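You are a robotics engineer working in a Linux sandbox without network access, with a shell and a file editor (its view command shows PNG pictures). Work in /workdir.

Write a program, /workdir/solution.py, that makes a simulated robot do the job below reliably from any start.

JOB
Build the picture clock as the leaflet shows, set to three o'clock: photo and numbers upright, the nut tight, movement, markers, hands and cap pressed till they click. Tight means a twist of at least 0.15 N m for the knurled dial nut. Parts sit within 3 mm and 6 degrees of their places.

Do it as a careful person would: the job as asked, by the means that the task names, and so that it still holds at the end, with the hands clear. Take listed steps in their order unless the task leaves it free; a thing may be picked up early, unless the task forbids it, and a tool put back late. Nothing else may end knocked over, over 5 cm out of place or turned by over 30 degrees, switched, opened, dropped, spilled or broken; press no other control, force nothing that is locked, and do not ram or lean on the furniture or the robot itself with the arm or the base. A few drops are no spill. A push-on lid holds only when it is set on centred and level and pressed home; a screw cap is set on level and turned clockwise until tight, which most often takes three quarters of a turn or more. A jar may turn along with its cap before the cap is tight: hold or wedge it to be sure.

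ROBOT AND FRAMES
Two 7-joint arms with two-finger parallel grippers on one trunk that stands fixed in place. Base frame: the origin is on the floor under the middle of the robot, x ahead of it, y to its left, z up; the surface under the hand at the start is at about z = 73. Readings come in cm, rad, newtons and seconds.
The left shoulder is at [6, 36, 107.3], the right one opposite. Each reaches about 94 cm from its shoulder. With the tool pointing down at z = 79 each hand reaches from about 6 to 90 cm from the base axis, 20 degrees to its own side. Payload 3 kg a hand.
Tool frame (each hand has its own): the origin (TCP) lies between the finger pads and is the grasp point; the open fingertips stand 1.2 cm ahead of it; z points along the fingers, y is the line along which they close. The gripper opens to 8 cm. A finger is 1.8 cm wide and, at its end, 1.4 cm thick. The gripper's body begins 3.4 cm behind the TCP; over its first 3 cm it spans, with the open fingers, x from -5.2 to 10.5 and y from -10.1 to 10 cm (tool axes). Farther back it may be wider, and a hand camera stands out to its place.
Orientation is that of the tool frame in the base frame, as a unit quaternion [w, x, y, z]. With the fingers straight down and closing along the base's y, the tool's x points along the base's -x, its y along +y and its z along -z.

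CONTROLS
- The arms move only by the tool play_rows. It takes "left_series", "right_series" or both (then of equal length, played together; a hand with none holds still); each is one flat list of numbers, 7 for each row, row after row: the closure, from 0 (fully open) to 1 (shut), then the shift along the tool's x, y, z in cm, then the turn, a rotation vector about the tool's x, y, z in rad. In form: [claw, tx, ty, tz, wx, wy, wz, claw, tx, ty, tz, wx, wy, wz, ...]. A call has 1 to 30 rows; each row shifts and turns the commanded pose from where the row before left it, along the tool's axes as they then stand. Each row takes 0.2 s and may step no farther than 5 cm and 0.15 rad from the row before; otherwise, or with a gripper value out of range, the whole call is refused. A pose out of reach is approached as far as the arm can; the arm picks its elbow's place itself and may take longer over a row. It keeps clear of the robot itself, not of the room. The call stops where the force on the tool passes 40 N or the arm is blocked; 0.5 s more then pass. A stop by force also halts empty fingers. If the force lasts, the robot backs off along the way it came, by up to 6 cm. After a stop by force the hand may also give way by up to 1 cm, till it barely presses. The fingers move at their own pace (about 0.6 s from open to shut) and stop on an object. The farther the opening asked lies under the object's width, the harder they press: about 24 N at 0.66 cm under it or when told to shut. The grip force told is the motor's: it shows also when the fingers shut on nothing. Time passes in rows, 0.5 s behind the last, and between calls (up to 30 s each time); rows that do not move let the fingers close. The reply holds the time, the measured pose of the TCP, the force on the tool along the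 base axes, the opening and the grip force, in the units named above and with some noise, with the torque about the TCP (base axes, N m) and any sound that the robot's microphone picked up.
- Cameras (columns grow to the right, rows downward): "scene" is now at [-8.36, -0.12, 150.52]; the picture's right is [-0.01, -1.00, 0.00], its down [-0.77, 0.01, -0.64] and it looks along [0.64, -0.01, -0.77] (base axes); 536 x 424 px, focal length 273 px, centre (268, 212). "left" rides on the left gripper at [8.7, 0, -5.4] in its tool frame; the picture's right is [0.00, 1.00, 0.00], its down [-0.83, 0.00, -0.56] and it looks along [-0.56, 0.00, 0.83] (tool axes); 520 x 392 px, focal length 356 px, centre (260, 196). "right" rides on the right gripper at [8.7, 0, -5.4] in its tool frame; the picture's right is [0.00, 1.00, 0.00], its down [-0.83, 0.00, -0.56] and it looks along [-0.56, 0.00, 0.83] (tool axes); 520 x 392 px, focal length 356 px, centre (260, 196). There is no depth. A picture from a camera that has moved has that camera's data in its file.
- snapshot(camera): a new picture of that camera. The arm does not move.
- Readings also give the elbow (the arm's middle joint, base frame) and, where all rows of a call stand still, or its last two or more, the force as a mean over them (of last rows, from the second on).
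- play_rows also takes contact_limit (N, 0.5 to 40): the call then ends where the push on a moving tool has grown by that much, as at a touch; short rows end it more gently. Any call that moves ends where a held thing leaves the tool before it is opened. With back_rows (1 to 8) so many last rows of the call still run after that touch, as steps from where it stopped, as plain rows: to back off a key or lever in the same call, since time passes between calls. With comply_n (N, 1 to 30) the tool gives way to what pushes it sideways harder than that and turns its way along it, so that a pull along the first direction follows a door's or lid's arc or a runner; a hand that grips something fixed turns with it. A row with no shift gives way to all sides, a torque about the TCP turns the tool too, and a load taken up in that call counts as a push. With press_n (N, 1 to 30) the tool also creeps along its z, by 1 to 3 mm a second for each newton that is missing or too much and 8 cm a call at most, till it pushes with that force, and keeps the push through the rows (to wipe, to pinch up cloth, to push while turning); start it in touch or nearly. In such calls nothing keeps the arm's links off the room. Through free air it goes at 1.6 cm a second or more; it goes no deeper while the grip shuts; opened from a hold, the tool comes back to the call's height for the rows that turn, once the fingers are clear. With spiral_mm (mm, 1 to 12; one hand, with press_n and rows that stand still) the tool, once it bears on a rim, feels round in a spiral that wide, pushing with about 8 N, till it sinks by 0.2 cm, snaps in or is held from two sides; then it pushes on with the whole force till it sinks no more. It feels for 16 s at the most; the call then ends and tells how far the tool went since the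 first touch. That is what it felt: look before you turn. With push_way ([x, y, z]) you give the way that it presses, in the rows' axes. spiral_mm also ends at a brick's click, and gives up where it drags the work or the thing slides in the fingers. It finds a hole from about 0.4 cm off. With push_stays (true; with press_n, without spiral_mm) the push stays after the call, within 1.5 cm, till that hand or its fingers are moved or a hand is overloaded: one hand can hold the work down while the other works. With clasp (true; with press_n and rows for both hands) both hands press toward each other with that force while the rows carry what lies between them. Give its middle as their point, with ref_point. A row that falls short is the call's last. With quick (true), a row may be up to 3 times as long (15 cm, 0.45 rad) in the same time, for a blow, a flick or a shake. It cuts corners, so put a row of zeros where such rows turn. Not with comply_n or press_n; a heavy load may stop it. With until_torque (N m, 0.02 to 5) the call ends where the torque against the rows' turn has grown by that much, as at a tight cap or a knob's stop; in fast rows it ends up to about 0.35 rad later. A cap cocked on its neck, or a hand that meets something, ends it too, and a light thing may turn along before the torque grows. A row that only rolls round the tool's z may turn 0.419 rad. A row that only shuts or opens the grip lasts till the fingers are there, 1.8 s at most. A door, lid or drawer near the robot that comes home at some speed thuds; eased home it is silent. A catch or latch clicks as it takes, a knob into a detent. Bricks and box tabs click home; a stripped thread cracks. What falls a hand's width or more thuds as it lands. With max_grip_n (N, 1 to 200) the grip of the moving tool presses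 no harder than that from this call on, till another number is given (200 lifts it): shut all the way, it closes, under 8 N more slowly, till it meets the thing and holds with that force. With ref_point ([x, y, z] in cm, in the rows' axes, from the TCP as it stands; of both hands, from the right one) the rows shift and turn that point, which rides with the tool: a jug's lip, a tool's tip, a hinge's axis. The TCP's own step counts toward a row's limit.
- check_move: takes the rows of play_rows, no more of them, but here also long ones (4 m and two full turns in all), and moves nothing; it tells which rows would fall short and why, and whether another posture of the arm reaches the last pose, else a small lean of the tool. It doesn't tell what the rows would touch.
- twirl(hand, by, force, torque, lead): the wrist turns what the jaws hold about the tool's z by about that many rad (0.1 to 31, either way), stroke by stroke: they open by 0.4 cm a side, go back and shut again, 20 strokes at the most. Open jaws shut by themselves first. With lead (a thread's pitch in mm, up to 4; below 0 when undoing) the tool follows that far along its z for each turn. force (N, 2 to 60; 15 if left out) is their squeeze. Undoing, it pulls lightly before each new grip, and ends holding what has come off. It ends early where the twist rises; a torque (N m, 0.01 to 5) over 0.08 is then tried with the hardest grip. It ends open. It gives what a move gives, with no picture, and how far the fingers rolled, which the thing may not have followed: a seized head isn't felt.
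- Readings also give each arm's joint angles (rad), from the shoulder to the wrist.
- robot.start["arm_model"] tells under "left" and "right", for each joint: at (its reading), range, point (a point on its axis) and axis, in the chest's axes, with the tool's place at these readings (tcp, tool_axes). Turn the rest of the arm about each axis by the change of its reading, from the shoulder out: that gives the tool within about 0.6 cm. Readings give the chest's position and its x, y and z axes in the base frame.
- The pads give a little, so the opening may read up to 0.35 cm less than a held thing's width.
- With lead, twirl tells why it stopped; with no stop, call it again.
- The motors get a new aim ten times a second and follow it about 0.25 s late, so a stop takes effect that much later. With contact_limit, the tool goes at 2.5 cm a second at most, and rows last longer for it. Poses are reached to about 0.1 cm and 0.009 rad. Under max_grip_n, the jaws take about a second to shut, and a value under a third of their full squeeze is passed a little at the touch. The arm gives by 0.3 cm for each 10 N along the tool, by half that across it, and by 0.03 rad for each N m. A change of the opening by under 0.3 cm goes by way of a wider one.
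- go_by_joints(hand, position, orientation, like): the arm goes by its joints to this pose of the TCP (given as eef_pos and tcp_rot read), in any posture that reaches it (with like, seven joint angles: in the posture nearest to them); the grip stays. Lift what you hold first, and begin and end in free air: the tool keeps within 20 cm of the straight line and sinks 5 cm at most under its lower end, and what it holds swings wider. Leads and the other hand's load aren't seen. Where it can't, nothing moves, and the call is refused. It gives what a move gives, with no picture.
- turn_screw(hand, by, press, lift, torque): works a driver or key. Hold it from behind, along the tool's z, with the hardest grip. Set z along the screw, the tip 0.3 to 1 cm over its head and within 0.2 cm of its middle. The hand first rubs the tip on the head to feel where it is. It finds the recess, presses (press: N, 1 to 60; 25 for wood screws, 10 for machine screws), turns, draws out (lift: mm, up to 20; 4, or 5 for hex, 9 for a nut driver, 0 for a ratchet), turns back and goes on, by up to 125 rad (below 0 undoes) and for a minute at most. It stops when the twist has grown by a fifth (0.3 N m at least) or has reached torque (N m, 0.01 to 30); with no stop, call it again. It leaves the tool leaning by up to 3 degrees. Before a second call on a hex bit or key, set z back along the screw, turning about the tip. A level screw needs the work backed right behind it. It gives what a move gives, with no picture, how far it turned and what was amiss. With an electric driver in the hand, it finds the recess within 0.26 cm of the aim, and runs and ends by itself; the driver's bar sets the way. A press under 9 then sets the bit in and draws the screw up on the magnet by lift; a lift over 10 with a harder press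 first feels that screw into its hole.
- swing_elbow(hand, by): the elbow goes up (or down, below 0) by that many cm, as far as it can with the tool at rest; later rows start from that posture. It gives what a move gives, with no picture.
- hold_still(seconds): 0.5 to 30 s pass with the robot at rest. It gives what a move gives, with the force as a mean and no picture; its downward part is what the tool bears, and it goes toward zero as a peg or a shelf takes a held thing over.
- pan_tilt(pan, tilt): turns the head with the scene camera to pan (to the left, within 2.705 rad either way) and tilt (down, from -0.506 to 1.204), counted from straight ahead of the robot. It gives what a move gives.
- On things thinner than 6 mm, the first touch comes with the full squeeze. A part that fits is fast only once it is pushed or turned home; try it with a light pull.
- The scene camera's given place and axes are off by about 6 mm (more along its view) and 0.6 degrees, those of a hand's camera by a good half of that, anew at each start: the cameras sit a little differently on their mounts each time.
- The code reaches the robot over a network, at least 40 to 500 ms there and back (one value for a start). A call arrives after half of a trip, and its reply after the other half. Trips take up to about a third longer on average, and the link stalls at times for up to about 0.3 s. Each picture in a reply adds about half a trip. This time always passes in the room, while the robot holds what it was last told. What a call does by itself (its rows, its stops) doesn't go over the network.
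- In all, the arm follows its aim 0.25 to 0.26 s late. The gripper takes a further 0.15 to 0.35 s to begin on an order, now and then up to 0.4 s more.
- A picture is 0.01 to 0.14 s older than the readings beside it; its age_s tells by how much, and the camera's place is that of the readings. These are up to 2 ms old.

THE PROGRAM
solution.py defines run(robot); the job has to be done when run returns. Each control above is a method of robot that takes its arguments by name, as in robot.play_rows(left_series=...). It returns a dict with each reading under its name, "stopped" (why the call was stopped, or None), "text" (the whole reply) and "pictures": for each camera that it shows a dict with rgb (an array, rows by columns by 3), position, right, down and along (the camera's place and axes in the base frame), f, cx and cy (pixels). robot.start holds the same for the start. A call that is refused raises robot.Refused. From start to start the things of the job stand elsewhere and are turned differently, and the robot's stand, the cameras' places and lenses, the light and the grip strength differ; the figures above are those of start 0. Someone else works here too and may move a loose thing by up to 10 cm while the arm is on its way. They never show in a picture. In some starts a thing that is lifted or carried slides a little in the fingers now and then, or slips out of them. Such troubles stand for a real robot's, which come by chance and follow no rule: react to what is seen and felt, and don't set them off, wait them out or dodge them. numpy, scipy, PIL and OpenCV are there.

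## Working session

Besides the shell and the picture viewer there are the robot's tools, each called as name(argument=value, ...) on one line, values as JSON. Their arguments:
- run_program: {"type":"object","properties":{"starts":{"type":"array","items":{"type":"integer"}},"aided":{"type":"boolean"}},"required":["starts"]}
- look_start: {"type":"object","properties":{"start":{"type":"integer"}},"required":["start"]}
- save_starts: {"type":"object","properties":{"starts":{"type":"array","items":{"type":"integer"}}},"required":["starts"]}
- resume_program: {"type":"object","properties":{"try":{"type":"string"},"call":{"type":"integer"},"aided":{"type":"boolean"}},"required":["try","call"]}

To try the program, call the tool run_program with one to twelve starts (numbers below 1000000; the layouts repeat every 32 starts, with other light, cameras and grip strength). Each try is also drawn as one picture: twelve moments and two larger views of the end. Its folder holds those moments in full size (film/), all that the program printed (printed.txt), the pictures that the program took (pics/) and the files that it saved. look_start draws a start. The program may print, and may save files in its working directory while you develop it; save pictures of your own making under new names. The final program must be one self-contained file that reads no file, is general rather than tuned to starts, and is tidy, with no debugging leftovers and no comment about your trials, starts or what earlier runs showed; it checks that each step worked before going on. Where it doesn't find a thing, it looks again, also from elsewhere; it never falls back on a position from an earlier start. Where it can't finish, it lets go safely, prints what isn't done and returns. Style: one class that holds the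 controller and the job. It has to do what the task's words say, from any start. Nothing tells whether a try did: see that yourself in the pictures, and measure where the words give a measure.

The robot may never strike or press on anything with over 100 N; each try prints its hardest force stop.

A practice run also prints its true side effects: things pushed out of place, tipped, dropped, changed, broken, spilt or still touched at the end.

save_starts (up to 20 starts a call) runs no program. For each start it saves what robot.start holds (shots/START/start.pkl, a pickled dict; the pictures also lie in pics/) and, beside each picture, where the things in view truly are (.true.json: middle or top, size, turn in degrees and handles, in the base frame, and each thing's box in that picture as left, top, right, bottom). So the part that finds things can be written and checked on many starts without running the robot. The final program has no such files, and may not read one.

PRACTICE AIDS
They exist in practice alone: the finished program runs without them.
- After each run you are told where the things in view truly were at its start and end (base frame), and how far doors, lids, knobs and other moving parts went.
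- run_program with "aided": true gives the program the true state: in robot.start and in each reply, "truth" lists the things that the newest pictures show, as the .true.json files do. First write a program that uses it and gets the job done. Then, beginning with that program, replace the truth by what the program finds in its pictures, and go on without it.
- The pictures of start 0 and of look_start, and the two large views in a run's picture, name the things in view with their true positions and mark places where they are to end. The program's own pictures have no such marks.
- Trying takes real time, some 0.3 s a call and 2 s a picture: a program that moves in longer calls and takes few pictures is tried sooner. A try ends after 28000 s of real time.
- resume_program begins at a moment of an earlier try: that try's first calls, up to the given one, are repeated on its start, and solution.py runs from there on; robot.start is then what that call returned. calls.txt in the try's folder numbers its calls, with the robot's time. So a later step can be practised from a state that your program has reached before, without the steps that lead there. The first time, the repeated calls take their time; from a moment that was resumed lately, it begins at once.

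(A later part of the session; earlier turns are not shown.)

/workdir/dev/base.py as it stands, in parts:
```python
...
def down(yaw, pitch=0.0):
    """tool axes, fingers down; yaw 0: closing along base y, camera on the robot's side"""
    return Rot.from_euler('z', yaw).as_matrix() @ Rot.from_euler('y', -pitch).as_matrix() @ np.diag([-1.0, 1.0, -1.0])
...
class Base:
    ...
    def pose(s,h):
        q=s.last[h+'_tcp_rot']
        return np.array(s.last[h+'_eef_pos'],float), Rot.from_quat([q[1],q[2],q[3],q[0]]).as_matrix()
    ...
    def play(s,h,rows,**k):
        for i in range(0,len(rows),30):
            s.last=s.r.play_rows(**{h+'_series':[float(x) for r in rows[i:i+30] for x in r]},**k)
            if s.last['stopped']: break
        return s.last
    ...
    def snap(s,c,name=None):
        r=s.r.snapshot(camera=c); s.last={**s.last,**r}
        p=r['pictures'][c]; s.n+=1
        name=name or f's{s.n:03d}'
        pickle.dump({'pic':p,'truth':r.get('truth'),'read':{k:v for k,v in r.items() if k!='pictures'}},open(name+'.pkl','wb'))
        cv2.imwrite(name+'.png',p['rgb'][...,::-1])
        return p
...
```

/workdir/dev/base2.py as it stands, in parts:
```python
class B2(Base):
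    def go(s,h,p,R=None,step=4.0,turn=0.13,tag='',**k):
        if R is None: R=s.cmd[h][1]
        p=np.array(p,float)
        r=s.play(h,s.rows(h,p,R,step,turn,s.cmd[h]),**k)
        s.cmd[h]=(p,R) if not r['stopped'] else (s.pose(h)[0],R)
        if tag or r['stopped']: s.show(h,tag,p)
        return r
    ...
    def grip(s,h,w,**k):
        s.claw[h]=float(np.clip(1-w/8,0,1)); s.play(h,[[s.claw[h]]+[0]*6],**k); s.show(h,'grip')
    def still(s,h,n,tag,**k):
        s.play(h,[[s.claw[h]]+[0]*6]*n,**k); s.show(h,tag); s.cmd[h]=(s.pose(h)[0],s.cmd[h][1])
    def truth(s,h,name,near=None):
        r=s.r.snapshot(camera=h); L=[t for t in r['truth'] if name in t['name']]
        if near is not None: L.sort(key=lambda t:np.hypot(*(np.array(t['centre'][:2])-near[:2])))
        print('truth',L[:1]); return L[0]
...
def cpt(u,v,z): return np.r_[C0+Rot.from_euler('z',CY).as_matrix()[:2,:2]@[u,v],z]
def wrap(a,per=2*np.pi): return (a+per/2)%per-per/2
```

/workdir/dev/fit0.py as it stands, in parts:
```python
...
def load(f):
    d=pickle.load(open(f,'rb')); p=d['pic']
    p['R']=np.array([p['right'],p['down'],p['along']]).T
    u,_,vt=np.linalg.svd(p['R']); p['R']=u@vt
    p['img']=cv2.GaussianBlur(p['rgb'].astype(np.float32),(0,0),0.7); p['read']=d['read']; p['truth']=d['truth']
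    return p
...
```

```bash
cd /workdir; cat dev/b_vision.py; cat dev/dl.py; cat dev/base.py dev/base2.py; cat solution.py | tail -60
```

```text
# ---------------------------------------------------------------- pictures

MOUNT = rigid((8.64, 0, -5.37)) @ rigid(turn=(0, -0.597, 0)) @ rigid(turn=(0, 0, QUARTER))


def finger_outlines(width):
    """For each finger, corners that span its pad and its shank, in the tool's frame."""
    pad = list(product((-0.9, 0.9), (0, 1.4), (-0.7, 1.2)))
    shank = list(product((-1.05, 1.05), (0.7, 1.5), (-0.7,))) + list(product((-1.1, 1.1), (1.6, 2.7), (-2.6,)))
    return [(np.array(part) + (0, width / 2, 0)) * (1, side, 1) for side in (1, -1) for part in (pad, shank)]


def make_view(picture, hand, width, fault):
    """A hand camera's picture with its edge and colour maps. fault is the error of its mount."""
    told = np.eye(4)
    told[:3, :3] = Rotation.from_matrix(np.array([picture[k] for k in ("right", "down", "along")]).T).as_matrix()
    told[:3, 3] = picture["position"]
    rgb = np.ascontiguousarray(picture["rgb"])
    smooth = cv2.GaussianBlur(rgb.astype(np.float32), (0, 0), 0.8)
    mixed = smooth @ np.float32([[0.33, 0.8, 0.4], [0.45, -0.8, 0.6], [0.22, 0, -1.0]])
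    level = cv2.GaussianBlur(mixed[..., 0], (0, 0), 2.0)[..., None] + 25
    view = Bag(hand=hand, width=width, rgb=rgb, told=told, tool=told @ inverse(MOUNT), f=picture["f"],
               centre=np.array([picture["cx"], picture["cy"]]) - 0.5, colour=smooth,
               dx=cv2.Sobel(mixed, -1, 1, 0, scale=0.125) / level, dy=cv2.Sobel(mixed, -1, 0, 1, scale=0.125) / level)
    aim_view(view, fault)
    view.paint = paint_map(view)
    return view


def aim_view(view, fault):
    """Sets the camera's true place and masks the fingers and the picture's border."""
    view.pose = view.told @ fault
    view.eye = view.pose[:3, 3]
    free = np.zeros(view.rgb.shape[:2], np.uint8)
    free[2:-2, 2:-2] = 1
    for corners in finger_outlines(view.width):
        hull = cv2.convexHull(np.int32(np.round(project(view, carry(view.tool, corners)))))
        cv2.fillConvexPoly(free, hull, 0)
    view.free = cv2.erode(free, np.ones((5, 5), np.uint8))


def project(view, points, pose=None):
    pose = view.pose if pose is None else pose
    local = (points - pose[:3, 3]) @ pose[:3, :3]
    return local[..., :2] / np.maximum(local[..., 2:], 0.5) * view.f + view.centre


def sample(image, pixels):
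    """The image's values at these pixels (any leading shape), zero outside."""
    flat = np.float32(pixels).reshape(-1, pixels.shape[-2], 2)
    values = cv2.remap(image, flat, None, cv2.INTER_LINEAR)
    return values.reshape(pixels.shape[:-1] + image.shape[2:])


def hidden(points, eye, things):
    """Which of the points the things, given as (shape, pose), hide from the eye."""
    out = np.zeros(len(points), bool)
    for model, pose in things:
        back = inverse(pose)
        start, ray = carry(back, points), unit(carry(back, eye) - carry(back, points))
        for normals, offsets in (body.planes for body in model.bodies):
            slope = ray @ normals.T
            way = (offsets - 0.01 - start @ normals.T) / np.where(np.abs(slope) < 1e-9, 1e-9, slope)
            leaves = np.where(slope > -1e-9, way, np.inf).min(1)
            out |= leaves > np.maximum(np.where(slope <= -1e-9, way, -np.inf).max(1), 0) + 0.01
    return out


def trace(view, model, pose, blockers=()):
    """The model's edge points that the view shows, with their pixels and outward normals."""
    sight = unit(carry(inverse(pose), view.eye) - model.points)
    one, other = (sight * model.one).sum(1), (sight * model.other).sum(1)
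    rim = (one > 0) != (other > 0)
    keep = np.flatnonzero(rim | model.sharp & (np.minimum(one, other) > 0.12))
    world = carry(pose, model.points[keep])
    pixels = project(view, world)
    if len(keep):
        seen = sample(view.free, pixels) > 0
        seen[seen] = ~hidden(world[seen], view.eye, [(model, pose)][:len(model.bodies) - 1] + list(blockers))
        keep, world, pixels = keep[seen], world[seen], pixels[seen]
    tangent = (project(view, world + 0.01 * model.along[keep] @ pose[:3, :3].T) - pixels) * 100
    outward = project(view, world + 0.01 * (model.one + model.other)[keep] @ pose[:3, :3].T) - pixels
    normal = unit(tangent[:, ::-1] * (1, -1))
    normal *= np.where((normal * outward).sum(1) < 0, -1, 1)[:, None]
    return Bag(points=model.points[keep], pixels=pixels, normal=normal, rim=rim[keep], paint=model.paint[keep],
               length=model.length[keep] * np.linalg.norm(tangent, axis=1))


def edge_strength(view, pixels, normal):
    """How sharply the colour changes across the normal."""
    change = sample(view.dx, pixels) * normal[..., :1] + sample(view.dy, pixels) * normal[..., 1:]
    return np.sqrt(np.einsum("...i,...i", change, change))


def match(view, edges, reach):
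    """Looks along each normal for the picture's edge; adds its pixel and a weight."""
    steps = np.arange(-reach - 0.5, reach + 0.6, 0.5)
    pixels = edges.pixels[:, None] + edges.normal[:, None] * steps[:, None]
    strength = edge_strength(view, pixels, edges.normal[:, None])
    peak = (strength[:, 1:-1] >= strength[:, :-2]) & (strength[:, 1:-1] > strength[:, 2:])
    merit = peak * np.sqrt(strength[:, 1:-1]) * np.exp(-0.5 * (steps[1:-1] / reach) ** 2)
    best, row = merit.argmax(1) + 1, np.arange(len(pixels))
    before, top, after = (strength[row, best + k] for k in (-1, 0, 1))
    offset = steps[best] + 0.25 * np.clip((before - after) / np.minimum(before - 2 * top + after, -1e-6), -1, 1)
    edges.found = edges.pixels + edges.normal * offset[:, None]
    edges.weight = (peak.any(1) * np.clip(top / 0.05, 0, 1) ** 2 * np.clip(edges.length / 4, 0, 1)
                    * np.where(edges.rim | (edges.paint != 1), 1.0, 0.3))
    return edges


def misfit(view, edges, pose, camera=None):
    return ((project(view, carry(pose, edges.points), camera) - edges.found) * edges.normal).sum(1)


def descend(errors, weight, start, spread, reach):
    """Robust least squares on errors(x) in pixels; spread is how far each x is expected from zero."""
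    x, free = start.copy(), np.flatnonzero(spread)
    now = errors(x)
    slope = np.array([(errors(x + 1e-4 * np.eye(len(x))[k]) - now) / 1e-4 for k in free]).T
    step = np.zeros(len(free))
    for _ in range(5):
        trust = weight / (1 + ((now + slope @ step) / max(0.5, reach / 3)) ** 2)
        step = -np.linalg.solve(slope.T * trust @ slope + np.diag(spread[free] ** -2.0),
                                slope.T * trust @ now + x[free] / spread[free] ** 2)
    x[free] += step
    return x


FLAT = (1.0, 1.0, 0, 0, 0, 0.3)


def refine(views, model, pose, spread=FLAT, reaches=(4, 2.5, 1.5), blockers=()):
    """Moves the pose till the model's edges lie on those of the views."""
    x = np.zeros(6)
    for reach in reaches:
        traces = [(view, trace(view, model, nudged(pose, x), blockers)) for view in views]
        traces = [(view, match(view, edges, reach)) for view, edges in traces if len(edges.points) > 3]
        if traces:
            x = descend(lambda y: np.concatenate([misfit(v, e, nudged(pose, y)) for v, e in traces]),
                        np.concatenate([e.weight for _, e in traces]), x, np.array(spread, float), reach)
    return nudged(pose, x)


def agreement(views, model, pose, blockers=()):
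    """The share of the model's visible edges that the views bear out, and their length in pixels."""
    good = total = 0.0
    for view in views:
        edges = trace(view, model, pose, blockers)
        if len(edges.points) > 3:
            match(view, edges, 2.0)
            near = np.abs(misfit(view, edges, pose)) < 1.0
            good += (edges.length * near * np.clip(edge_strength(view, edges.found, edges.normal) / 0.03, 0, 1)).sum()
            total += edges.length.sum()
    return good / max(total, 1.0), total


def from_above(view, image, grid, height):
    """The image laid on a level grid of points at that height, and where it is valid."""
    pixels = project(view, np.dstack([grid, np.full(grid.shape[:2], height)]))
    return sample(image, pixels), sample(view.free, pixels) > 0


def paint_map(view):
    return None
import os; os.environ['OMP_NUM_THREADS']='1'; os.environ['OPENBLAS_NUM_THREADS']='1'
import glob,pickle,json,time,sys
for f in sorted(glob.glob('/workdir/dev/[a-e]_*.py')): exec(compile(open(f).read(),f,'exec'))
np.set_printoptions(precision=3,suppress=True,linewidth=170)
def survey(s):
    S=pickle.load(open(sorted(glob.glob(f'/workdir/runs/*_start{s}/survey.pkl'))[0],'rb'))
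    V=[make_view(v['pic'],v['hand'],v['read'][v['hand']+'_width'],np.eye(4)) for v in S]
    T={}
    for v in S:
        for t in v['truth'] or []: T[(t['name'],tuple(t['centre']))]=t
    return V,list(T.values())
def old(f,hand,width=8.0): return make_view(pickle.load(open(f,'rb'))['pic'],hand,width,np.eye(4))
def show(view,items,k=2,box=None,gamma=.8):
    im=cv2.resize(view.rgb[...,::-1],None,fx=k,fy=k,interpolation=cv2.INTER_CUBIC); im=np.uint8(255*(im/255.)**gamma); mid=None
    for m,p in items:
        e=trace(view,SHAPES[m] if isinstance(m,str) else m,p)
        for u,v in e.pixels: cv2.circle(im,(int(round((u+.5)*k-.5)),int(round((v+.5)*k-.5))),1 if k>2.5 else 0,(0,0,255),-1)
        if mid is None: mid=project(view,carry(p,(SHAPES[m] if isinstance(m,str) else m).middle))*k
    if box: im=cv2.getRectSubPix(im,(box,box),(float(mid[0]),float(mid[1])))
    return im
def sheet(ims,n,name='a'):
    ims=list(ims); ims+=[ims[0]*0]*(-len(ims)%n)
    cv2.imwrite(f'/workdir/v/{name}.png',np.vstack([np.hstack(ims[i:i+n]) for i in range(0,len(ims),n)]))
import numpy as np, cv2, pickle, json
from scipy.spatial.transform import Rotation as Rot

def down(yaw, pitch=0.0):
    """tool axes, fingers down; yaw 0: closing along base y, camera on the robot's side"""
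    return Rot.from_euler('z', yaw).as_matrix() @ Rot.from_euler('y', -pitch).as_matrix() @ np.diag([-1.0, 1.0, -1.0])
CAM=np.array([8.7,0,-5.4])
class Base:
    def __init__(s, robot):
        s.r=robot; s.last=robot.start; s.claw={'left':0.0,'right':0.0}; s.n=0
        s.cmd={h:s.pose(h) for h in s.claw}
    def pose(s,h):
        q=s.last[h+'_tcp_rot']
        return np.array(s.last[h+'_eef_pos'],float), Rot.from_quat([q[1],q[2],q[3],q[0]]).as_matrix()
    def rows(s,h,p,R,step=4.0,turn=0.13,start=None):
        p0,R0=start or s.pose(h)
        rv=Rot.from_matrix(R0.T@R).as_rotvec()
        n=int(max(1,np.ceil(np.linalg.norm(p-p0)/step),np.ceil(np.linalg.norm(rv)/turn)))
        out=[];Rc=R0
        for i in range(n):
            out.append([s.claw[h],*(Rc.T@(p-p0)/n),*(rv/n)])
            Rc=Rc@Rot.from_rotvec(rv/n).as_matrix()
        return out
    def play(s,h,rows,**k):
        for i in range(0,len(rows),30):
            s.last=s.r.play_rows(**{h+'_series':[float(x) for r in rows[i:i+30] for x in r]},**k)
            if s.last['stopped']: break
        return s.last
    def go(s,h,p,R=None,step=4.0,turn=0.13,**k):
        if R is None: R=s.pose(h)[1]
        p=np.array(p,float)
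        r=s.play(h,s.rows(h,p,R,step,turn),**k)
        q,Q=s.pose(h)
        print('go',h,np.round(p,2),'err',np.round(q-p,2),round(float(Rot.from_matrix(Q.T@R).magnitude()),4),'F',r[h+'_contact_force'],r['stopped'],'t',r['t'],list(r['pictures']))
        return r
    def snap(s,c,name=None):
        r=s.r.snapshot(camera=c); s.last={**s.last,**r}
        p=r['pictures'][c]; s.n+=1
        name=name or f's{s.n:03d}'
        pickle.dump({'pic':p,'truth':r.get('truth'),'read':{k:v for k,v in r.items() if k!='pictures'}},open(name+'.pkl','wb'))
        cv2.imwrite(name+'.png',p['rgb'][...,::-1])
        return p
    def view(s,h,target,dist,yaw,pitch,name=None):
        R=down(yaw,pitch); al=R@np.array([-0.5621,0,0.827])
        p=np.array(target)-al*dist-R@CAM
        s.go(h,p,R); s.last=s.r.hold_still(seconds=0.5)
        return s.snap(h,name)
    def up(s,h,z=92):
        p,R=s.pose(h); p[2]=max(p[2],z); s.go(h,p,R)
class B2(Base):
    def go(s,h,p,R=None,step=4.0,turn=0.13,tag='',**k):
        if R is None: R=s.cmd[h][1]
        p=np.array(p,float)
        r=s.play(h,s.rows(h,p,R,step,turn,s.cmd[h]),**k)
        s.cmd[h]=(p,R) if not r['stopped'] else (s.pose(h)[0],R)
        if tag or r['stopped']: s.show(h,tag,p)
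        return r
    def show(s,h,tag,p=None):
        r=s.last; q,Q=s.pose(h)
        known=('t:','left','right','chest','head')
        extra=[l for l in r['text'].split('\n') if not l.startswith(known)]
        print(tag,np.round(q,2),'' if p is None else np.round(q-p,2),'F',r[h+'_contact_force'],'T',r[h+'_wrist_torque'],'w',r[h+'_width'],r[h+'_grasp_force'],'t',r['t'],extra)
    def grip(s,h,w,**k):
        s.claw[h]=float(np.clip(1-w/8,0,1)); s.play(h,[[s.claw[h]]+[0]*6],**k); s.show(h,'grip')
    def still(s,h,n,tag,**k):
        s.play(h,[[s.claw[h]]+[0]*6]*n,**k); s.show(h,tag); s.cmd[h]=(s.pose(h)[0],s.cmd[h][1])
    def truth(s,h,name,near=None):
        r=s.r.snapshot(camera=h); L=[t for t in r['truth'] if name in t['name']]
        if near is not None: L.sort(key=lambda t:np.hypot(*(np.array(t['centre'][:2])-near[:2])))
        print('truth',L[:1]); return L[0]
C0=np.array([66.635,-3.575]); CY=1.6994
def cpt(u,v,z): return np.r_[C0+Rot.from_euler('z',CY).as_matrix()[:2,:2]@[u,v],z]
def wrap(a,per=2*np.pi): return (a+per/2)%per-per/2
        return r
    def snap(s,c,name=None):
        r=s.r.snapshot(camera=c); s.last={**s.last,**r}
        p=r['pictures'][c]; s.n+=1
        name=name or f's{s.n:03d}'
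        pickle.dump({'pic':p,'truth':r.get('truth'),'read':{k:v for k,v in r.items() if k!='pictures'}},open(name+'.pkl','wb'))
        cv2.imwrite(name+'.png',p['rgb'][...,::-1])
        return p
    def view(s,h,target,dist,yaw,pitch,name=None):
        R=down(yaw,pitch); al=R@np.array([-0.5621,0,0.827])
        p=np.array(target)-al*dist-R@CAM
        s.go(h,p,R); s.last=s.r.hold_still(seconds=0.5)
        return s.snap(h,name)
    def up(s,h,z=92):
        p,R=s.pose(h); p[2]=max(p[2],z); s.go(h,p,R)
class B2(Base):
    def go(s,h,p,R=None,step=4.0,turn=0.13,tag='',**k):
        if R is None: R=s.cmd[h][1]
        p=np.array(p,float)
        r=s.play(h,s.rows(h,p,R,step,turn,s.cmd[h]),**k)
        s.cmd[h]=(p,R) if not r['stopped'] else (s.pose(h)[0],R)
        if tag or r['stopped']: s.show(h,tag,p)
        return r
    def show(s,h,tag,p=None):
        r=s.last; q,Q=s.pose(h)
        known=('t:','left','right','chest','head')
        extra=[l for l in r['text'].split('\n') if not l.startswith(known)]
        print(tag,np.round(q,2),'' if p is None else np.round(q-p,2),'F',r[h+'_contact_force'],'T',r[h+'_wrist_torque'],'w',r[h+'_width'],r[h+'_grasp_force'],'t',r['t'],extra)
    def grip(s,h,w,**k):
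        s.claw[h]=float(np.clip(1-w/8,0,1)); s.play(h,[[s.claw[h]]+[0]*6],**k); s.show(h,'grip')
    def still(s,h,n,tag,**k):
        s.play(h,[[s.claw[h]]+[0]*6]*n,**k); s.show(h,tag); s.cmd[h]=(s.pose(h)[0],s.cmd[h][1])
    def truth(s,h,name,near=None):
        r=s.r.snapshot(camera=h); L=[t for t in r['truth'] if name in t['name']]
        if near is not None: L.sort(key=lambda t:np.hypot(*(np.array(t['centre'][:2])-near[:2])))
        print('truth',L[:1]); return L[0]
C0=np.array([66.635,-3.575]); CY=1.6994
def cpt(u,v,z): return np.r_[C0+Rot.from_euler('z',CY).as_matrix()[:2,:2]@[u,v],z]
def wrap(a,per=2*np.pi): return (a+per/2)%per-per/2
def run(robot):
    b=B2(robot); out=[]
    def both(T):
        n=max(len(b.rows(h,*T[h],4.5,.14,b.cmd[h])) for h in T); S={}
        for h,(p,R) in T.items():
            p0,R0=b.cmd[h]; rv=Rot.from_matrix(R0.T@R).as_rotvec()/n; S[h+'_series']=[]
            for i in range(n):
                S[h+'_series']+=[0.0,*map(float,(R0@Rot.from_rotvec(rv*i).as_matrix()).T@(p-p0)/n),*map(float,rv)]
            b.cmd[h]=(p,R)
        b.last=robot.play_rows(**S)
        if b.last['stopped']: print(b.last['stopped'])
    def shot(h,tag):
        r=robot.snapshot(camera=h); out.append(dict(tag=tag,hand=h,pic=r['pictures'][h],truth=r.get('truth'),read={k:v for k,v in b.last.items() if k not in('pictures','truth')}))
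    def cam(x,y,z,yaw,pitch):
        R=down(yaw,pitch); return np.array([x,y,z])-R@CAM,R
    for row,(x,z,pitch,ks) in enumerate([(36,105,-.2,range(5)),(46,106,.22,range(4,-1,-1))]):
        for k in ks:
            both({'right':cam(x,-32+8.5*k,z,[-.5,-.3,-.15,-.05,0][k],pitch),'left':cam(x,8+8.5*k,z,[-.15,-.1,0,0,0][k],pitch)})
            print(b.last['t'],[(np.round(b.pose(h)[0]-b.cmd[h][0],2),b.last[h+'_elbow']) for h in b.cmd])
            shot('right','survey'); shot('left','survey')
    pickle.dump(out,open('survey.pkl','wb'))
```

View /workdir/start0/pics/000_scene.png

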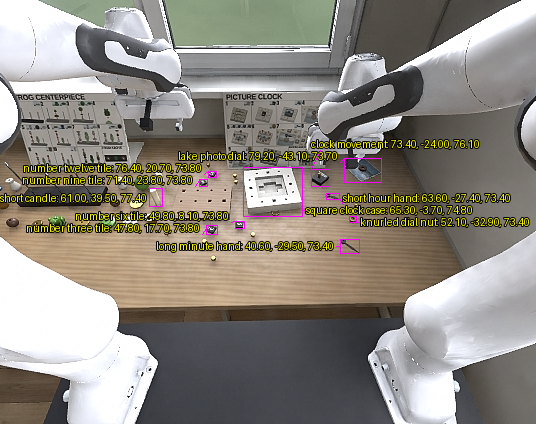

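```bash
cd /workdir; ls runs/007_start0 | head -40; cat runs/007_start0/printed.txt | cut -c1-260; cat runs/007_start0/calls.txt | cut -c1-200 | head -80; ls shots/0 shots/0/pics
```

```text
calls.txt
film
film.png
m0.pkl
m0.png
m1.pkl
m1.png
m2.pkl
m2.png
m3.pkl
m3.png
m4.pkl
m4.png
m5.pkl
m5.png
pics
printed.txt
s00.pkl
s00.png
s01.pkl
s01.png
s02.pkl
s02.png
s03.pkl
s03.png
s10.pkl
s10.png
s11.pkl
s11.png
s12.pkl
s12.png
s13.pkl
s13.png
solution.py
truth [{'name': 'clock movement', 'centre': [73.4, -24.0, 76.1], 'size': [5.0, 5.8, 6.3], 'yaw': 45.0, 'tilt': 0, 'foot_top_z': [73.0, 79.3]}]
grip [ 71.92 -23.91  86.01]  F [0.9, 0.1, -0.3] T [0.0, -0.01, 0.03] w 2.98 0.0 t 6.7 []
down [ 72.95 -23.49  76.25] [0.04 0.02 0.05] F [-0.7, 1.2, 0.5] T [-0.01, 0.02, 0.01] w 2.98 0.0 t 9.6 []
grip [ 72.94 -23.53  76.22]  F [0.0, 0.5, 0.4] T [-0.02, -0.02, 0.0] w 1.16 23.9 t 10.9 []
above [66.75 -3.56 78.73] [ 0.11  0.02 -0.07] F [0.1, -0.1, 0.0] T [0.01, 0.03, -0.02] w 1.16 24.0 t 15.4 []
touch [66.73 -3.51 78.17] [0.09 0.07 1.77] F [0.3, 1.0, -2.0] T [0.02, 0.04, 0.02] w 1.16 23.8 t 17.0 ["stopped in row 4 (right hand): the force on the tool changed by as much as was asked; the commanded pose now lies on the row's line, as far along as the too
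spiral [66.67 -3.57 76.73]  F [0.3, 1.0, 1.3] T [-0.04, 0.05, 0.01] w 1.16 24.2 t 19.8 ['the right tool went since the first touch: [-0.02, -0.01, -0.08]', 'heard: snap', 'stopped in row 3 (right hand): it sank and bears again, or is held from two sides; the c
press [66.78 -3.55 76.51]  F [-0.8, 0.3, 1.3] T [-0.03, -0.01, -0.01] w 1.16 23.4 t 21.3 ['stops so far: 1, the hardest at 40 N', 'stopped in row 5 (right hand): the force on the tool passed its limit at 40 N (the readings are from after the stop); the command
grip [66.78 -3.56 76.52]  F [1.1, 0.7, -0.4] T [0.01, 0.06, 0.01] w 3.04 0.1 t 22.3 ['stops so far: 1, the hardest at 40 N']
truth [{'name': 'clock movement', 'centre': [67.3, -3.5, 76.7], 'size': [5.0, 5.8, 6.3], 'yaw': 97.0, 'tilt': 0, 'foot_top_z': [73.5, 79.8]}]
grip [75.2  11.24 90.03]  F [-0.4, -0.1, -0.5] T [0.01, 0.04, 0.01] w 2.78 0.0 t 31.8 ['stops so far: 1, the hardest at 40 N']
truth [{'name': 'round hour stud', 'centre': [75.3, 11.2, 73.8], 'size': [1.6, 1.6, 1.7], 'yaw': -85.0, 'tilt': 0, 'foot_top_z': [73.0, 74.7]}]
down [75.29 11.3  75.04] [-0.01  0.1  -0.01] F [0.4, 0.0, 0.0] T [0.01, 0.01, 0.01] w 2.78 0.0 t 34.4 ['stops so far: 1, the hardest at 40 N']
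grip [75.28 11.29 75.05]  F [-0.2, 0.0, -0.4] T [0.03, -0.01, -0.01] w 1.5 23.9 t 35.7 ['stops so far: 1, the hardest at 40 N']
above [61.04  3.74 79.15] [-0.13  0.16 -0.05] F [0.6, -0.2, 1.4] T [0.02, 0.02, 0.01] w 1.5 23.7 t 39.7 ['stops so far: 1, the hardest at 40 N']
touch [61.14  3.75 78.65] [-0.03  0.17  1.05] F [1.1, 1.0, 0.6] T [-0.02, 0.01, 0.05] w 1.5 23.8 t 41.0 ['stops so far: 1, the hardest at 40 N', "stopped in row 3 (left hand): the force on the tool changed by as much as was asked; the commanded pose now lies o
spiral [61.14  3.67 77.82]  F [-0.2, 0.5, -0.3] T [-0.01, 0.01, 0.04] w 1.5 24.4 t 44.0 ['the left tool went since the first touch: [-0.06, 0.05, -0.68]', 'heard: snap', 'stops so far: 1, the hardest at 40 N', 'stopped in row 3 (left hand): it sank and bears a
press [61.14  3.67 77.82]  F [-11.0, 6.3, 25.7] T [0.13, 0.24, 0.01] w 1.5 23.6 t 46.3 ['stops so far: 1, the hardest at 40 N']
grip [61.19  3.67 77.82]  F [0.7, -0.3, 1.8] T [0.0, 0.02, 0.03] w 2.77 0.1 t 48.1 ['heard: pop', 'stops so far: 1, the hardest at 40 N']
truth [{'name': 'round hour stud', 'centre': [61.1, 3.6, 76.7], 'size': [1.6, 1.6, 1.7], 'yaw': -85.0, 'tilt': 0, 'foot_top_z': [75.8, 77.5]}]
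grip [71.57 10.4  88.92]  F [-0.4, -0.3, -0.3] T [0.02, -0.02, 0.05] w 2.77 0.0 t 51.7 ['stops so far: 1, the hardest at 40 N']
truth [{'name': 'round hour stud', 'centre': [71.6, 10.5, 73.8], 'size': [1.6, 1.6, 1.7], 'yaw': 77.0, 'tilt': 0, 'foot_top_z': [73.0, 74.7]}]
down [71.84 10.79 74.53] [ 0.24  0.29 -0.52] F [0.2, 6.6, 10.0] T [-0.49, 0.0, -0.01] w 2.67 0.1 t 54.3 ['stops so far: 1, the hardest at 40 N']
grip [71.67 10.61 74.25]  F [-0.8, 0.8, 1.2] T [-0.02, 0.02, -0.02] w 1.5 24.5 t 55.4 ['stops so far: 2, the hardest at 40 N', 'stopped in row 1 (left hand): the force on the tool passed its limit at 40 N (the readings are from after the stop); the commanded p
above [70.18  4.97 78.5 ] [-0.12  0.23 -0.7 ] F [0.9, -0.5, -2.1] T [0.01, 0.01, -0.01] w 1.5 23.9 t 59.2 ['stops so far: 2, the hardest at 40 N']
touch [70.23  4.97 77.84] [-0.07  0.23  0.24] F [-0.2, 0.2, -0.5] T [0.0, 0.04, 0.03] w 1.5 24.1 t 60.7 ['stops so far: 2, the hardest at 40 N', "stopped in row 4 (left hand): the force on the tool changed by as much as was asked; the commanded pose now lies o
spiral [70.2   4.92 77.86]  F [1.6, 1.3, 8.2] T [0.19, 0.1, -0.09] w 1.49 23.8 t 77.9 ['the left tool went since the first touch: [-0.04, -0.05, 0.0]', 'stops so far: 2, the hardest at 40 N']
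press [70.22  4.93 77.86]  F [-5.2, 4.6, 23.1] T [0.31, 0.3, -0.07] w 1.5 24.2 t 80.2 ['stops so far: 2, the hardest at 40 N']
grip [70.2   4.9  77.86]  F [0.7, 0.1, 0.1] T [0.02, 0.02, 0.02] w 2.79 0.1 t 82.5 ['stops so far: 2, the hardest at 40 N']
truth [{'name': 'round hour stud', 'centre': [70.0, 4.9, 77.5], 'size': [1.6, 1.6, 1.7], 'yaw': 75.0, 'tilt': 0, 'foot_top_z': [76.6, 78.3]}]
1 2.6 s play_rows
2 4.3 s play_rows
3 5.2 s play_rows
4 5.3 s snapshot
5 6.7 s play_rows
6 8.1 s play_rows
7 9.6 s play_rows
8 9.7 s snapshot
9 10.9 s play_rows
10 11.9 s play_rows
11 12.0 s snapshot
12 14.2 s play_rows
13 15.4 s play_rows
14 15.5 s snapshot
15 17.0 s play_rows
16 17.1 s snapshot
17 19.8 s play_rows
18 19.9 s snapshot
19 21.3 s play_rows
20 22.3 s play_rows
21 23.5 s play_rows
22 23.6 s snapshot
23 23.7 s snapshot
24 26.1 s play_rows
25 29.8 s play_rows
26 31.8 s play_rows
27 31.8 s snapshot
28 33.0 s play_rows
29 34.4 s play_rows
30 34.5 s snapshot
31 35.7 s play_rows
32 35.7 s snapshot
33 37.0 s play_rows
34 38.5 s play_rows
35 39.7 s play_rows
36 39.8 s snapshot
37 41.0 s play_rows
38 44.0 s play_rows
39 44.1 s snapshot
40 46.3 s play_rows
41 48.1 s play_rows
42 49.3 s play_rows
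43 49.4 s snapshot
44 50.9 s play_rows
45 51.7 s play_rows
46 51.7 s snapshot
47 53.0 s play_rows
48 54.3 s play_rows
49 54.4 s snapshot
50 55.4 s play_rows
51 55.5 s snapshot
52 56.9 s play_rows
53 57.9 s play_rows
54 59.2 s play_rows
55 59.2 s snapshot
56 60.7 s play_rows
57 77.9 s play_rows
58 78.0 s snapshot
59 80.2 s play_rows
60 82.5 s play_rows
61 83.7 s play_rows
62 83.8 s snapshot
shots/0:
pics
start.pkl

shots/0/pics:
000_left.json
000_left.png
000_left.true.json
000_right.json
000_right.png
000_right.true.json
000_scene.json
000_scene.png
000_scene.true.json
```

```bash
cd /workdir; python3 - <<'E'
import json,glob
T={}
for f in glob.glob('shots/0/pics/*.true.json'):
    d=json.load(open(f))
    L=d if isinstance(d,list) else d.get('things',d)
    for t in L: T[(t['name'],tuple(t['centre']))]=t
for t in T.values(): print({k:v for k,v in t.items() if k!='box'})
E
tail -45 runs/007_start0/solution.py
```

```text
{'name': 'square clock case', 'centre': [65.3, -3.7, 74.8], 'size': [20.0, 22.6, 3.6], 'yaw': 97.0, 'tilt': 0, 'foot_top_z': [73.0, 76.6]}
{'name': 'lake photo dial', 'centre': [79.2, -43.1, 73.7], 'size': [11.2, 11.2, 1.4], 'yaw': 27.0, 'tilt': 0, 'foot_top_z': [73.0, 74.4]}
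{'name': 'clock movement', 'centre': [73.4, -24.0, 76.1], 'size': [5.0, 5.8, 6.3], 'yaw': 45.0, 'tilt': 0, 'foot_top_z': [73.0, 79.3]}
{'name': 'knurled dial nut', 'centre': [52.1, -32.9, 73.4], 'size': [2.6, 2.6, 0.8], 'yaw': 45.0, 'tilt': 0, 'foot_top_z': [73.0, 73.8]}
{'name': 'number twelve tile', 'centre': [76.4, 20.7, 73.8], 'size': [2.6, 2.6, 1.7], 'yaw': 66.0, 'tilt': 0, 'foot_top_z': [73.0, 74.7]}
{'name': 'number three tile', 'centre': [47.8, 17.7, 73.8], 'size': [2.6, 2.6, 1.7], 'yaw': 157.0, 'tilt': 0, 'foot_top_z': [73.0, 74.7]}
{'name': 'number six tile', 'centre': [49.8, 8.1, 73.8], 'size': [2.6, 2.6, 1.7], 'yaw': -4.0, 'tilt': 0, 'foot_top_z': [73.0, 74.7]}
{'name': 'number nine tile', 'centre': [71.4, 23.8, 73.8], 'size': [2.6, 2.6, 1.7], 'yaw': -58.0, 'tilt': 0, 'foot_top_z': [73.0, 74.7]}
{'name': 'round hour stud', 'centre': [75.3, 11.2, 73.8], 'size': [1.6, 1.6, 1.7], 'yaw': -85.0, 'tilt': 0, 'foot_top_z': [73.0, 74.7]}
{'name': 'round hour stud', 'centre': [80.1, 33.6, 73.8], 'size': [1.6, 1.6, 1.7], 'yaw': -132.0, 'tilt': 0, 'foot_top_z': [73.0, 74.7]}
{'name': 'round hour stud', 'centre': [82.3, 23.0, 73.8], 'size': [1.6, 1.6, 1.7], 'yaw': -112.0, 'tilt': 0, 'foot_top_z': [73.0, 74.7]}
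{'name': 'round hour stud', 'centre': [71.6, 10.5, 73.8], 'size': [1.6, 1.6, 1.7], 'yaw': 77.0, 'tilt': 0, 'foot_top_z': [73.0, 74.7]}
{'name': 'short hour hand', 'centre': [63.6, -27.4, 73.4], 'size': [5.1, 1.8, 0.8], 'yaw': -112.0, 'tilt': 0, 'foot_top_z': [73.0, 73.8]}
{'name': 'long minute hand', 'centre': [40.6, -29.5, 73.4], 'size': [1.8, 7.1, 0.8], 'yaw': 135.0, 'tilt': 0, 'foot_top_z': [73.0, 73.8]}
{'name': 'domed center cap', 'centre': [58.4, -35.9, 73.6], 'size': [1.6, 1.6, 1.2], 'yaw': 178.0, 'tilt': 0, 'foot_top_z': [73.0, 74.1]}
{'name': 'short candle', 'centre': [61.0, 39.5, 77.4], 'size': [2.2, 2.2, 8.8], 'yaw': -90.0, 'tilt': 0, 'foot_top_z': [73.0, 81.8]}
        s.cmd[h]=(p,R) if not r['stopped'] else (s.pose(h)[0],R)
        if tag or r['stopped']: s.show(h,tag,p)
        return r
    def show(s,h,tag,p=None):
        r=s.last; q,Q=s.pose(h)
        known=('t:','left','right','chest','head')
        extra=[l for l in r['text'].split('\n') if not l.startswith(known)]
        print(tag,np.round(q,2),'' if p is None else np.round(q-p,2),'F',r[h+'_contact_force'],'T',r[h+'_wrist_torque'],'w',r[h+'_width'],r[h+'_grasp_force'],'t',r['t'],extra)
    def grip(s,h,w,**k):
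        s.claw[h]=float(np.clip(1-w/8,0,1)); s.play(h,[[s.claw[h]]+[0]*6],**k); s.show(h,'grip')
    def still(s,h,n,tag,**k):
        s.play(h,[[s.claw[h]]+[0]*6]*n,**k); s.show(h,tag); s.cmd[h]=(s.pose(h)[0],s.cmd[h][1])
    def truth(s,h,name,near=None):
        r=s.r.snapshot(camera=h); L=[t for t in r['truth'] if name in t['name']]
        if near is not None: L.sort(key=lambda t:np.hypot(*(np.array(t['centre'][:2])-near[:2])))
        print('truth',L[:1]); return L[0]
C0=np.array([66.635,-3.575]); CY=1.6994
def cpt(u,v,z): return np.r_[C0+Rot.from_euler('z',CY).as_matrix()[:2,:2]@[u,v],z]
def wrap(a,per=2*np.pi): return (a+per/2)%per-per/2
def run(robot):
    b=B2(robot); h='right'
    b.go('left',[50,45,106],down(0))
    b.go(h,[72,-24,90],down(0)); b.go(h,[72,-24,86],down(0))
    t=b.truth(h,'movement'); yw=np.radians(t['yaw']); p=np.array(t['centre'][:2])+0.7*np.array([-np.sin(yw),np.cos(yw)])
    g=-0.5
    b.grip(h,3); b.go(h,[*p,86],down(g)); b.go(h,[*p,76.2],step=2,tag='down'); b.snap(h,'m0'); b.grip(h,0)
    b.go(h,[*p,84]); b.snap(h,'m1')
    g2=wrap(g+CY-yw)
    b.go(h,cpt(0,0,84),down(g2)); b.go(h,cpt(0,0,78.8),step=2,tag='above'); b.snap(h,'m2')
    b.go(h,cpt(0,0,76.4),step=.3,tag='touch',contact_limit=4); b.snap(h,'m3')
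    b.still(h,3,'spiral',press_n=20,spiral_mm=4); b.snap(h,'m4')
    b.still(h,8,'press',press_n=28)
    b.grip(h,3); b.go(h,cpt(0,0,88)); b.truth(h,'movement'); b.snap(h,'m5')
    # stud
    for k,(s0,hole,off) in enumerate([([75.3,11.2],(7.8,4.5),[0,0,0]),([71.6,10.5],(7.8,-4.5),[.2,0,0])]):
        if k==0:
            b.go(h,[55,-35,95],down(0))
        h='left'
        b.go(h,[*s0,90],down(0.2)); b.grip(h,2.8); t=b.truth(h,'stud',np.array(s0)); p=t['centre'][:2]
        b.go(h,[*p,80]); b.go(h,[*p,75.05],step=1.5,tag='down'); b.snap(h,f's{k}0'); b.grip(h,0); b.snap(h,f's{k}1')
        b.go(h,[*p,84]); b.go(h,cpt(*hole,84)); b.go(h,cpt(*hole,79.2)+off,step=2,tag='above'); b.snap(h,f's{k}2')
        b.go(h,cpt(*hole,77.6)+off,step=.3,tag='touch',contact_limit=3)
        b.still(h,3,'spiral',press_n=15,spiral_mm=4); b.snap(h,f's{k}3')
        b.still(h,8,'press',press_n=25)
        b.grip(h,2.8); b.go(h,cpt(*hole,88)); b.truth(h,'stud',cpt(*hole,0))
```

```bash
cd /workdir; cat > dev/base3.py <<'E'
class B3(B2):
    def show(s,h,tag,p=None):
        r=s.last; q,Q=s.pose(h)
        known=('t:','left','right','chest','head','stops so')
        extra=[l[:110] for l in r['text'].split('\n') if not l.startswith(known)]
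        rv=Rot.from_matrix(Q@s.cmd[h][1].T).as_rotvec()
        print(tag,np.round(q,2),'' if p is None else np.round(q-p,2),'rv',np.round(rv,3),'F',r[h+'_contact_force'],'T',r[h+'_wrist_torque'],'w',r[h+'_width'],r[h+'_grasp_force'],'t',r['t'],extra)
    def trim(s,h,p,R=None,tag='',n=2):
        p=np.array(p,float); R=s.cmd[h][1] if R is None else R
        s.go(h,p,R,step=3)
        for i in range(n):
            q,Q=s.pose(h); e=p-q; rv=Rot.from_matrix(R@Q.T).as_rotvec()
            if np.abs(e).max()<.04 and np.abs(rv).max()<.003: break
            s.go(h,s.cmd[h][0]+e,Rot.from_rotvec(rv).as_matrix()@s.cmd[h][1])
        if tag: s.show(h,tag,p)
    def dz(s,h,d,**k): s.go(h,s.cmd[h][0]+[0,0,d],**k)
    def sync(s,h): s.cmd[h]=s.pose(h)
    def pick(s,h,name,near,g,w,z,off=(0,0),close=0):
        s.go(h,[*near,88],down(g)); s.grip(h,w); t=s.truth(h,name,np.array(near)); yw=np.radians(t['yaw'])
        p=np.array(t['centre'][:2])+Rot.from_euler('z',yw).as_matrix()[:2,:2]@off
        s.trim(h,[*p,z+3],down(g)); s.trim(h,[*p,z],down(g),tag='at'); s.grip(h,close); q=s.pose(h)[0]; s.dz(h,85-z)
        return yw
E
cat dev/base.py dev/base2.py dev/base3.py > solution.py; cat >> solution.py <<'E'
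def run(robot):
    b=B3(robot); h='right'
    b.go('left',[50,45,106],down(0))
    g=-.5; yw=b.pick(h,'movement',[73,-24],g,3,76.2,(0,.7)); g2=wrap(g+CY-yw)
    b.go(h,cpt(0,0,85),down(g2)); b.trim(h,cpt(0,0,78.8),down(g2),tag='above')
    b.dz(h,-2.4,step=.3,tag='touch',contact_limit=4)
    b.still(h,3,'spiral',press_n=20,spiral_mm=4)
    b.grip(h,3); b.go(h,cpt(0,0,88)); b.truth(h,'movement')
    print('PHOTO')
    g=-.8; yw=b.pick(h,'photo',[79.2,-43.1],g,5,74.7); g2=wrap(g+CY-yw)+.025
    b.go(h,cpt(0,0,85),down(g2)); b.snap(h,'p0'); b.trim(h,cpt(0,0,82),down(g2),tag='above'); b.snap(h,'p1')
    b.dz(h,-6,step=.4,tag='touch',contact_limit=3); b.snap(h,'p2'); b.truth(h,'photo')
    if b.pose(h)[0][2]>77.2:
        rows=[[1,0,0,0,0,0,a] for a in [.008]*6+[-.008]*12+[.008]*6]
        b.play(h,rows,press_n=4); b.show(h,'wiggle'); b.sync(h); b.truth(h,'photo')
    if b.pose(h)[0][2]>77.2:
        b.still(h,3,'spiral',press_n=10,spiral_mm=3); b.truth(h,'photo')
    b.snap(h,'p3'); b.grip(h,5); b.go(h,cpt(0,0,88)); b.truth(h,'photo'); b.snap(h,'p4')
    print('NUT')
    g=0; b.pick(h,'nut',[52.1,-32.9],g,4.2,74.33)
    b.go(h,cpt(0,0,85),down(0.5)); b.trim(h,cpt(0,0,82),down(.5),tag='above'); b.snap(h,'n0')
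    b.dz(h,-5,step=.4,tag='touch',contact_limit=3); b.snap(h,'n1'); b.truth(h,'nut')
E
```

```text
(no output)
```

run_program(starts=[0], aided=true)

```text
start 0: the program ran to its end; ended at 79 s after 64 calls; force stops 6, the hardest at 60 N; side effects: pc nut is still touched; picture: runs/010_start0/film.png
truly, at the start (base frame, cm): square clock case middle [65.3, -3.7, 74.8], turned 97.0 degrees; lake photo dial middle [79.2, -43.1, 73.7], turned 27.0 degrees; clock movement middle [73.4, -24.0, 76.1], turned 45.0 degrees; knurled dial nut middle [52.1, -32.9, 73.4], turned 45.0 degrees; number twelve tile middle [76.4, 20.7, 73.8], turned 66.0 degrees; number three tile middle [47.8, 17.7, 73.8], turned 157.0 degrees; number six tile middle [49.8, 8.1, 73.8], turned -4.0 degrees; number nine tile middle [71.4, 23.8, 73.8], turned -58.0 degrees; round hour stud middle [75.3, 11.2, 73.8], turned -85.0 degrees; round hour stud middle [80.1, 33.6, 73.8], turned -132.0 degrees; round hour stud middle [82.3, 23.0, 73.8], turned -112.0 degrees; round hour stud middle [71.6, 10.5, 73.8], turned 77.0 degrees; short hour hand middle [63.6, -27.4, 73.4], turned -112.0 degrees; long minute hand middle [40.6, -29.5, 73.4], turned 135.0 degrees; domed center cap middle [58.4, -35.9, 73.6], turned 178.0 degrees; short candle middle [61.0, 39.5, 77.4], turned -90.0 degrees
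truly, at the end (base frame, cm): square clock case middle [83.6, -36.8, 75.7], turned 49.0 degrees; lake photo dial middle [79.2, -43.1, 73.7], turned 27.0 degrees; clock movement middle [75.0, -18.2, 76.1], turned 44.0 degrees; knurled dial nut middle [66.6, -3.8, 76.3], turned 73.0 degrees; number twelve tile middle [76.4, 20.7, 73.8], turned 66.0 degrees; number three tile middle [47.8, 17.7, 73.8], turned 157.0 degrees; number six tile middle [49.8, 8.1, 73.8], turned -4.0 degrees; number nine tile middle [71.4, 23.8, 73.8], turned -58.0 degrees; round hour stud middle [75.3, 11.2, 73.8], turned -85.0 degrees; round hour stud middle [80.1, 33.6, 73.8], turned -132.0 degrees; round hour stud middle [82.3, 23.0, 73.8], turned -112.0 degrees; round hour stud middle [71.6, 10.5, 73.8], turned 77.0 degrees; short hour hand middle [63.6, -27.4, 73.4], turned -112.0 degrees; long minute hand middle [40.6, -29.5, 73.4], turned 135.0 degrees; picture clock leaflet middle [92.5, -3.2, 86.3], turned -85.0 degrees; marker rack middle [61.0, 22.5, 73.8], turned -90.0 degrees
t 60 N (the readings are from after the']
 [ 80.19 -43.7   79.19] [ 0.99 -0.6   4.49] rv [-0.093  0.005 -0.015] F [0.4, 1.6, 5.4] T [-0.13, 0.21, 0.01] w 5.4 0.1 t 44.4 ['stopped in row 2 (right hand): the force on the tool passed its limit at 53 N (the readings are from after the']
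at [ 80.19 -43.7   79.19] [ 0.99 -0.6   4.49] rv [-0.093  0.005 -0.015] F [0.4, 1.6, 5.4] T [-0.13, 0.21, 0.01] w 5.4 0.1 t 44.4 ['stopped in row 2 (right hand): the force on the tool passed its limit at 53 N (the readings are from after the']
grip [ 80.21 -43.84  79.46]  rv [-0.089  0.001 -0.017] F [-2.5, -0.5, 9.4] T [-0.02, 0.17, 0.06] w 0.0 18.3 t 46.0 []
above [66.65 -3.59 81.89] [ 0.02 -0.01 -0.11] rv [-0.092 -0.001 -0.011] F [0.5, -0.6, -0.5] T [-0.01, -0.04, 0.02] w 0.0 17.9 t 52.7 []
touch [66.64 -4.02 75.69] [ 0.48  0.08 -3.8 ] rv [-0.092 -0.001 -0.011] F [-0.6, -0.1, -0.2] T [0.01, 0.03, 0.01] w 0.0 17.4 t 56.4 []
truth [{'name': 'lake photo dial', 'centre': [79.2, -43.1, 73.7], 'size': [11.2, 11.2, 1.4], 'yaw': 27.0, 'tilt': 0, 'foot_top_z': [73.0, 74.4]}]
grip [66.68 -4.07 75.72]  rv [-0.086 -0.001 -0.014] F [-0.5, 0.4, -0.4] T [0.0, 0.01, 0.03] w 5.04 0.1 t 57.9 []
truth [{'name': 'lake photo dial', 'centre': [79.2, -43.1, 73.7], 'size': [11.2, 11.2, 1.4], 'yaw': 27.0, 'tilt': 0, 'foot_top_z': [73.0, 74.4]}]
NUT
grip [ 52.21 -31.67  86.78]  rv [-0.088  0.    -0.014] F [0.4, 0.4, -0.3] T [-0.02, 0.01, 0.02] w 4.21 0.1 t 62.9 []
truth [{'name': 'knurled dial nut', 'centre': [52.1, -32.9, 73.4], 'size': [2.6, 2.6, 0.8], 'yaw': 45.0, 'tilt': 0, 'foot_top_z': [73.0, 73.8]}]
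 [ 52.13 -32.92  74.42] [ 0.03 -0.02  0.09] rv [-0.054  0.008 -0.008] F [-2.4, 0.3, 1.7] T [0.07, -0.01, 0.09] w 4.2 0.1 t 66.5 ['stopped in row 2 (right hand): the force on the tool passed its limit at 40 N (the readings are from after the']
at [ 52.13 -32.93  74.33] [ 0.03 -0.03  0.  ] rv [-0.056  0.002 -0.012] F [-0.1, -0.9, 0.1] T [0.04, 0.0, -0.01] w 4.21 0.1 t 68.0 []
grip [ 52.12 -32.92  74.31]  rv [-0.056  0.002 -0.012] F [1.1, 0.0, -0.1] T [-0.01, 0.01, -0.02] w 2.52 23.5 t 69.7 []
above [66.65 -3.6  82.07] [ 0.02 -0.02  0.07] rv [-0.059  0.004 -0.016] F [-0.3, -0.4, -1.5] T [0.01, -0.05, 0.01] w 2.52 24.2 t 75.5 []
touch [66.61 -3.8  77.17] [ 0.39  0.07 -1.73] rv [-0.06   0.002 -0.017] F [0.0, -0.6, 0.0] T [-0.01, 0.04, 0.05] w 2.52 24.0 t 78.8 []
truth [{'name': 'knurled dial nut', 'centre': [66.6, -3.8, 76.3], 'size': [2.6, 2.6, 0.8], 'yaw': 73.0, 'tilt': 0, 'foot_top_z': [75.9, 76.7]}]
```

```bash
cd /workdir; head -24 runs/010_start0/printed.txt | cut -c1-250
```

```text
grip [ 72.73 -24.03  88.01]  rv [ 0.002  0.001 -0.001] F [0.4, 0.4, -0.3] T [0.0, -0.01, -0.02] w 2.97 0.1 t 5.7 []
truth [{'name': 'clock movement', 'centre': [73.4, -24.0, 76.1], 'size': [5.0, 5.8, 6.3], 'yaw': 45.0, 'tilt': 0, 'foot_top_z': [73.0, 79.3]}]
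at [ 72.96 -23.56  76.18] [ 0.05 -0.05 -0.02] rv [ 0.003  0.003 -0.003] F [0.0, 0.8, 0.2] T [-0.01, 0.01, -0.03] w 2.97 0.0 t 11.0 []
grip [ 72.97 -23.56  76.19]  rv [ 0.003  0.003 -0.003] F [-1.0, 0.2, 0.3] T [0.01, 0.04, -0.02] w 0.0 18.8 t 12.2 []
above [66.62 -3.58 78.81] [-0.02 -0.    0.01] rv [ 0.005  0.007 -0.004] F [-0.2, -0.4, 0.9] T [0.02, -0.02, 0.01] w 0.0 19.0 t 18.2 []
touch [66.58 -3.71 76.43] [-0.04 -0.02 -0.01] rv [ 0.004 -0.001 -0.004] F [0.5, 0.2, 0.0] T [0.01, -0.01, 0.01] w 0.0 18.5 t 20.6 []
spiral [66.86 -3.85 74.75]  rv [0.003 0.003 0.007] F [1.2, 0.7, 0.1] T [-0.03, 0.03, 0.0] w 0.04 0.0 t 26.8 ['the right tool went since the first touch: [0.28, -0.17, 0.03]', 'stopped in row 3 (right hand): the force on the tool passed its limit at 4
grip [66.88 -3.97 74.74]  rv [0.003 0.003 0.003] F [0.3, 2.5, 0.9] T [0.04, 0.04, -0.14] w 2.29 0.0 t 32.3 []
truth [{'name': 'clock movement', 'centre': [75.0, -18.2, 76.1], 'size': [5.0, 5.8, 6.3], 'yaw': 44.0, 'tilt': 0, 'foot_top_z': [73.0, 79.3]}]
PHOTO
grip [ 79.64 -43.1   87.73]  rv [-0.     0.004  0.008] F [-0.6, -0.6, -1.2] T [0.01, 0.01, 0.01] w 5.04 0.1 t 38.4 []
truth [{'name': 'lake photo dial', 'centre': [79.2, -43.1, 73.7], 'size': [11.2, 11.2, 1.4], 'yaw': 27.0, 'tilt': 0, 'foot_top_z': [73.0, 74.4]}]
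 [ 79.69 -43.35  79.2 ] [ 0.91 -0.37  2.99] rv [-0.022  0.014  0.002] F [-0.2, 0.6, 4.5] T [-0.08, 0.15, -0.03] w 5.41 0.2 t 40.8 ['stopped in row 1 (right hand): the force on the tool passed its limit at 51 N (the readings are from after the']
 [ 79.82 -43.36  79.26] [ 0.62 -0.26  4.56] rv [-0.029  0.004 -0.001] F [-2.8, 0.4, 7.0] T [-0.15, 0.26, -0.06] w 5.09 1.0 t 42.4 ['stopped in row 1 (right hand): the force on the tool passed its limit at 49 N (the readings are from after the']
 [ 80.02 -43.53  79.19] [ 0.82 -0.43  4.49] rv [-0.064  0.008 -0.007] F [0.3, -0.2, 5.2] T [-0.09, 0.19, 0.03] w 5.55 0.2 t 43.4 ['stopped in row 2 (right hand): the force on the tool passed its limit at 60 N (the readings are from after the']
 [ 80.19 -43.7   79.19] [ 0.99 -0.6   4.49] rv [-0.093  0.005 -0.015] F [0.4, 1.6, 5.4] T [-0.13, 0.21, 0.01] w 5.4 0.1 t 44.4 ['stopped in row 2 (right hand): the force on the tool passed its limit at 53 N (the readings are from after the']
at [ 80.19 -43.7   79.19] [ 0.99 -0.6   4.49] rv [-0.093  0.005 -0.015] F [0.4, 1.6, 5.4] T [-0.13, 0.21, 0.01] w 5.4 0.1 t 44.4 ['stopped in row 2 (right hand): the force on the tool passed its limit at 53 N (the readings are from after the']
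grip [ 80.21 -43.84  79.46]  rv [-0.089  0.001 -0.017] F [-2.5, -0.5, 9.4] T [-0.02, 0.17, 0.06] w 0.0 18.3 t 46.0 []
above [66.65 -3.59 81.89] [ 0.02 -0.01 -0.11] rv [-0.092 -0.001 -0.011] F [0.5, -0.6, -0.5] T [-0.01, -0.04, 0.02] w 0.0 17.9 t 52.7 []
touch [66.64 -4.02 75.69] [ 0.48  0.08 -3.8 ] rv [-0.092 -0.001 -0.011] F [-0.6, -0.1, -0.2] T [0.01, 0.03, 0.01] w 0.0 17.4 t 56.4 []
truth [{'name': 'lake photo dial', 'centre': [79.2, -43.1, 73.7], 'size': [11.2, 11.2, 1.4], 'yaw': 27.0, 'tilt': 0, 'foot_top_z': [73.0, 74.4]}]
grip [66.68 -4.07 75.72]  rv [-0.086 -0.001 -0.014] F [-0.5, 0.4, -0.4] T [0.0, 0.01, 0.03] w 5.04 0.1 t 57.9 []
truth [{'name': 'lake photo dial', 'centre': [79.2, -43.1, 73.7], 'size': [11.2, 11.2, 1.4], 'yaw': 27.0, 'tilt': 0, 'foot_top_z': [73.0, 74.4]}]
NUT
```

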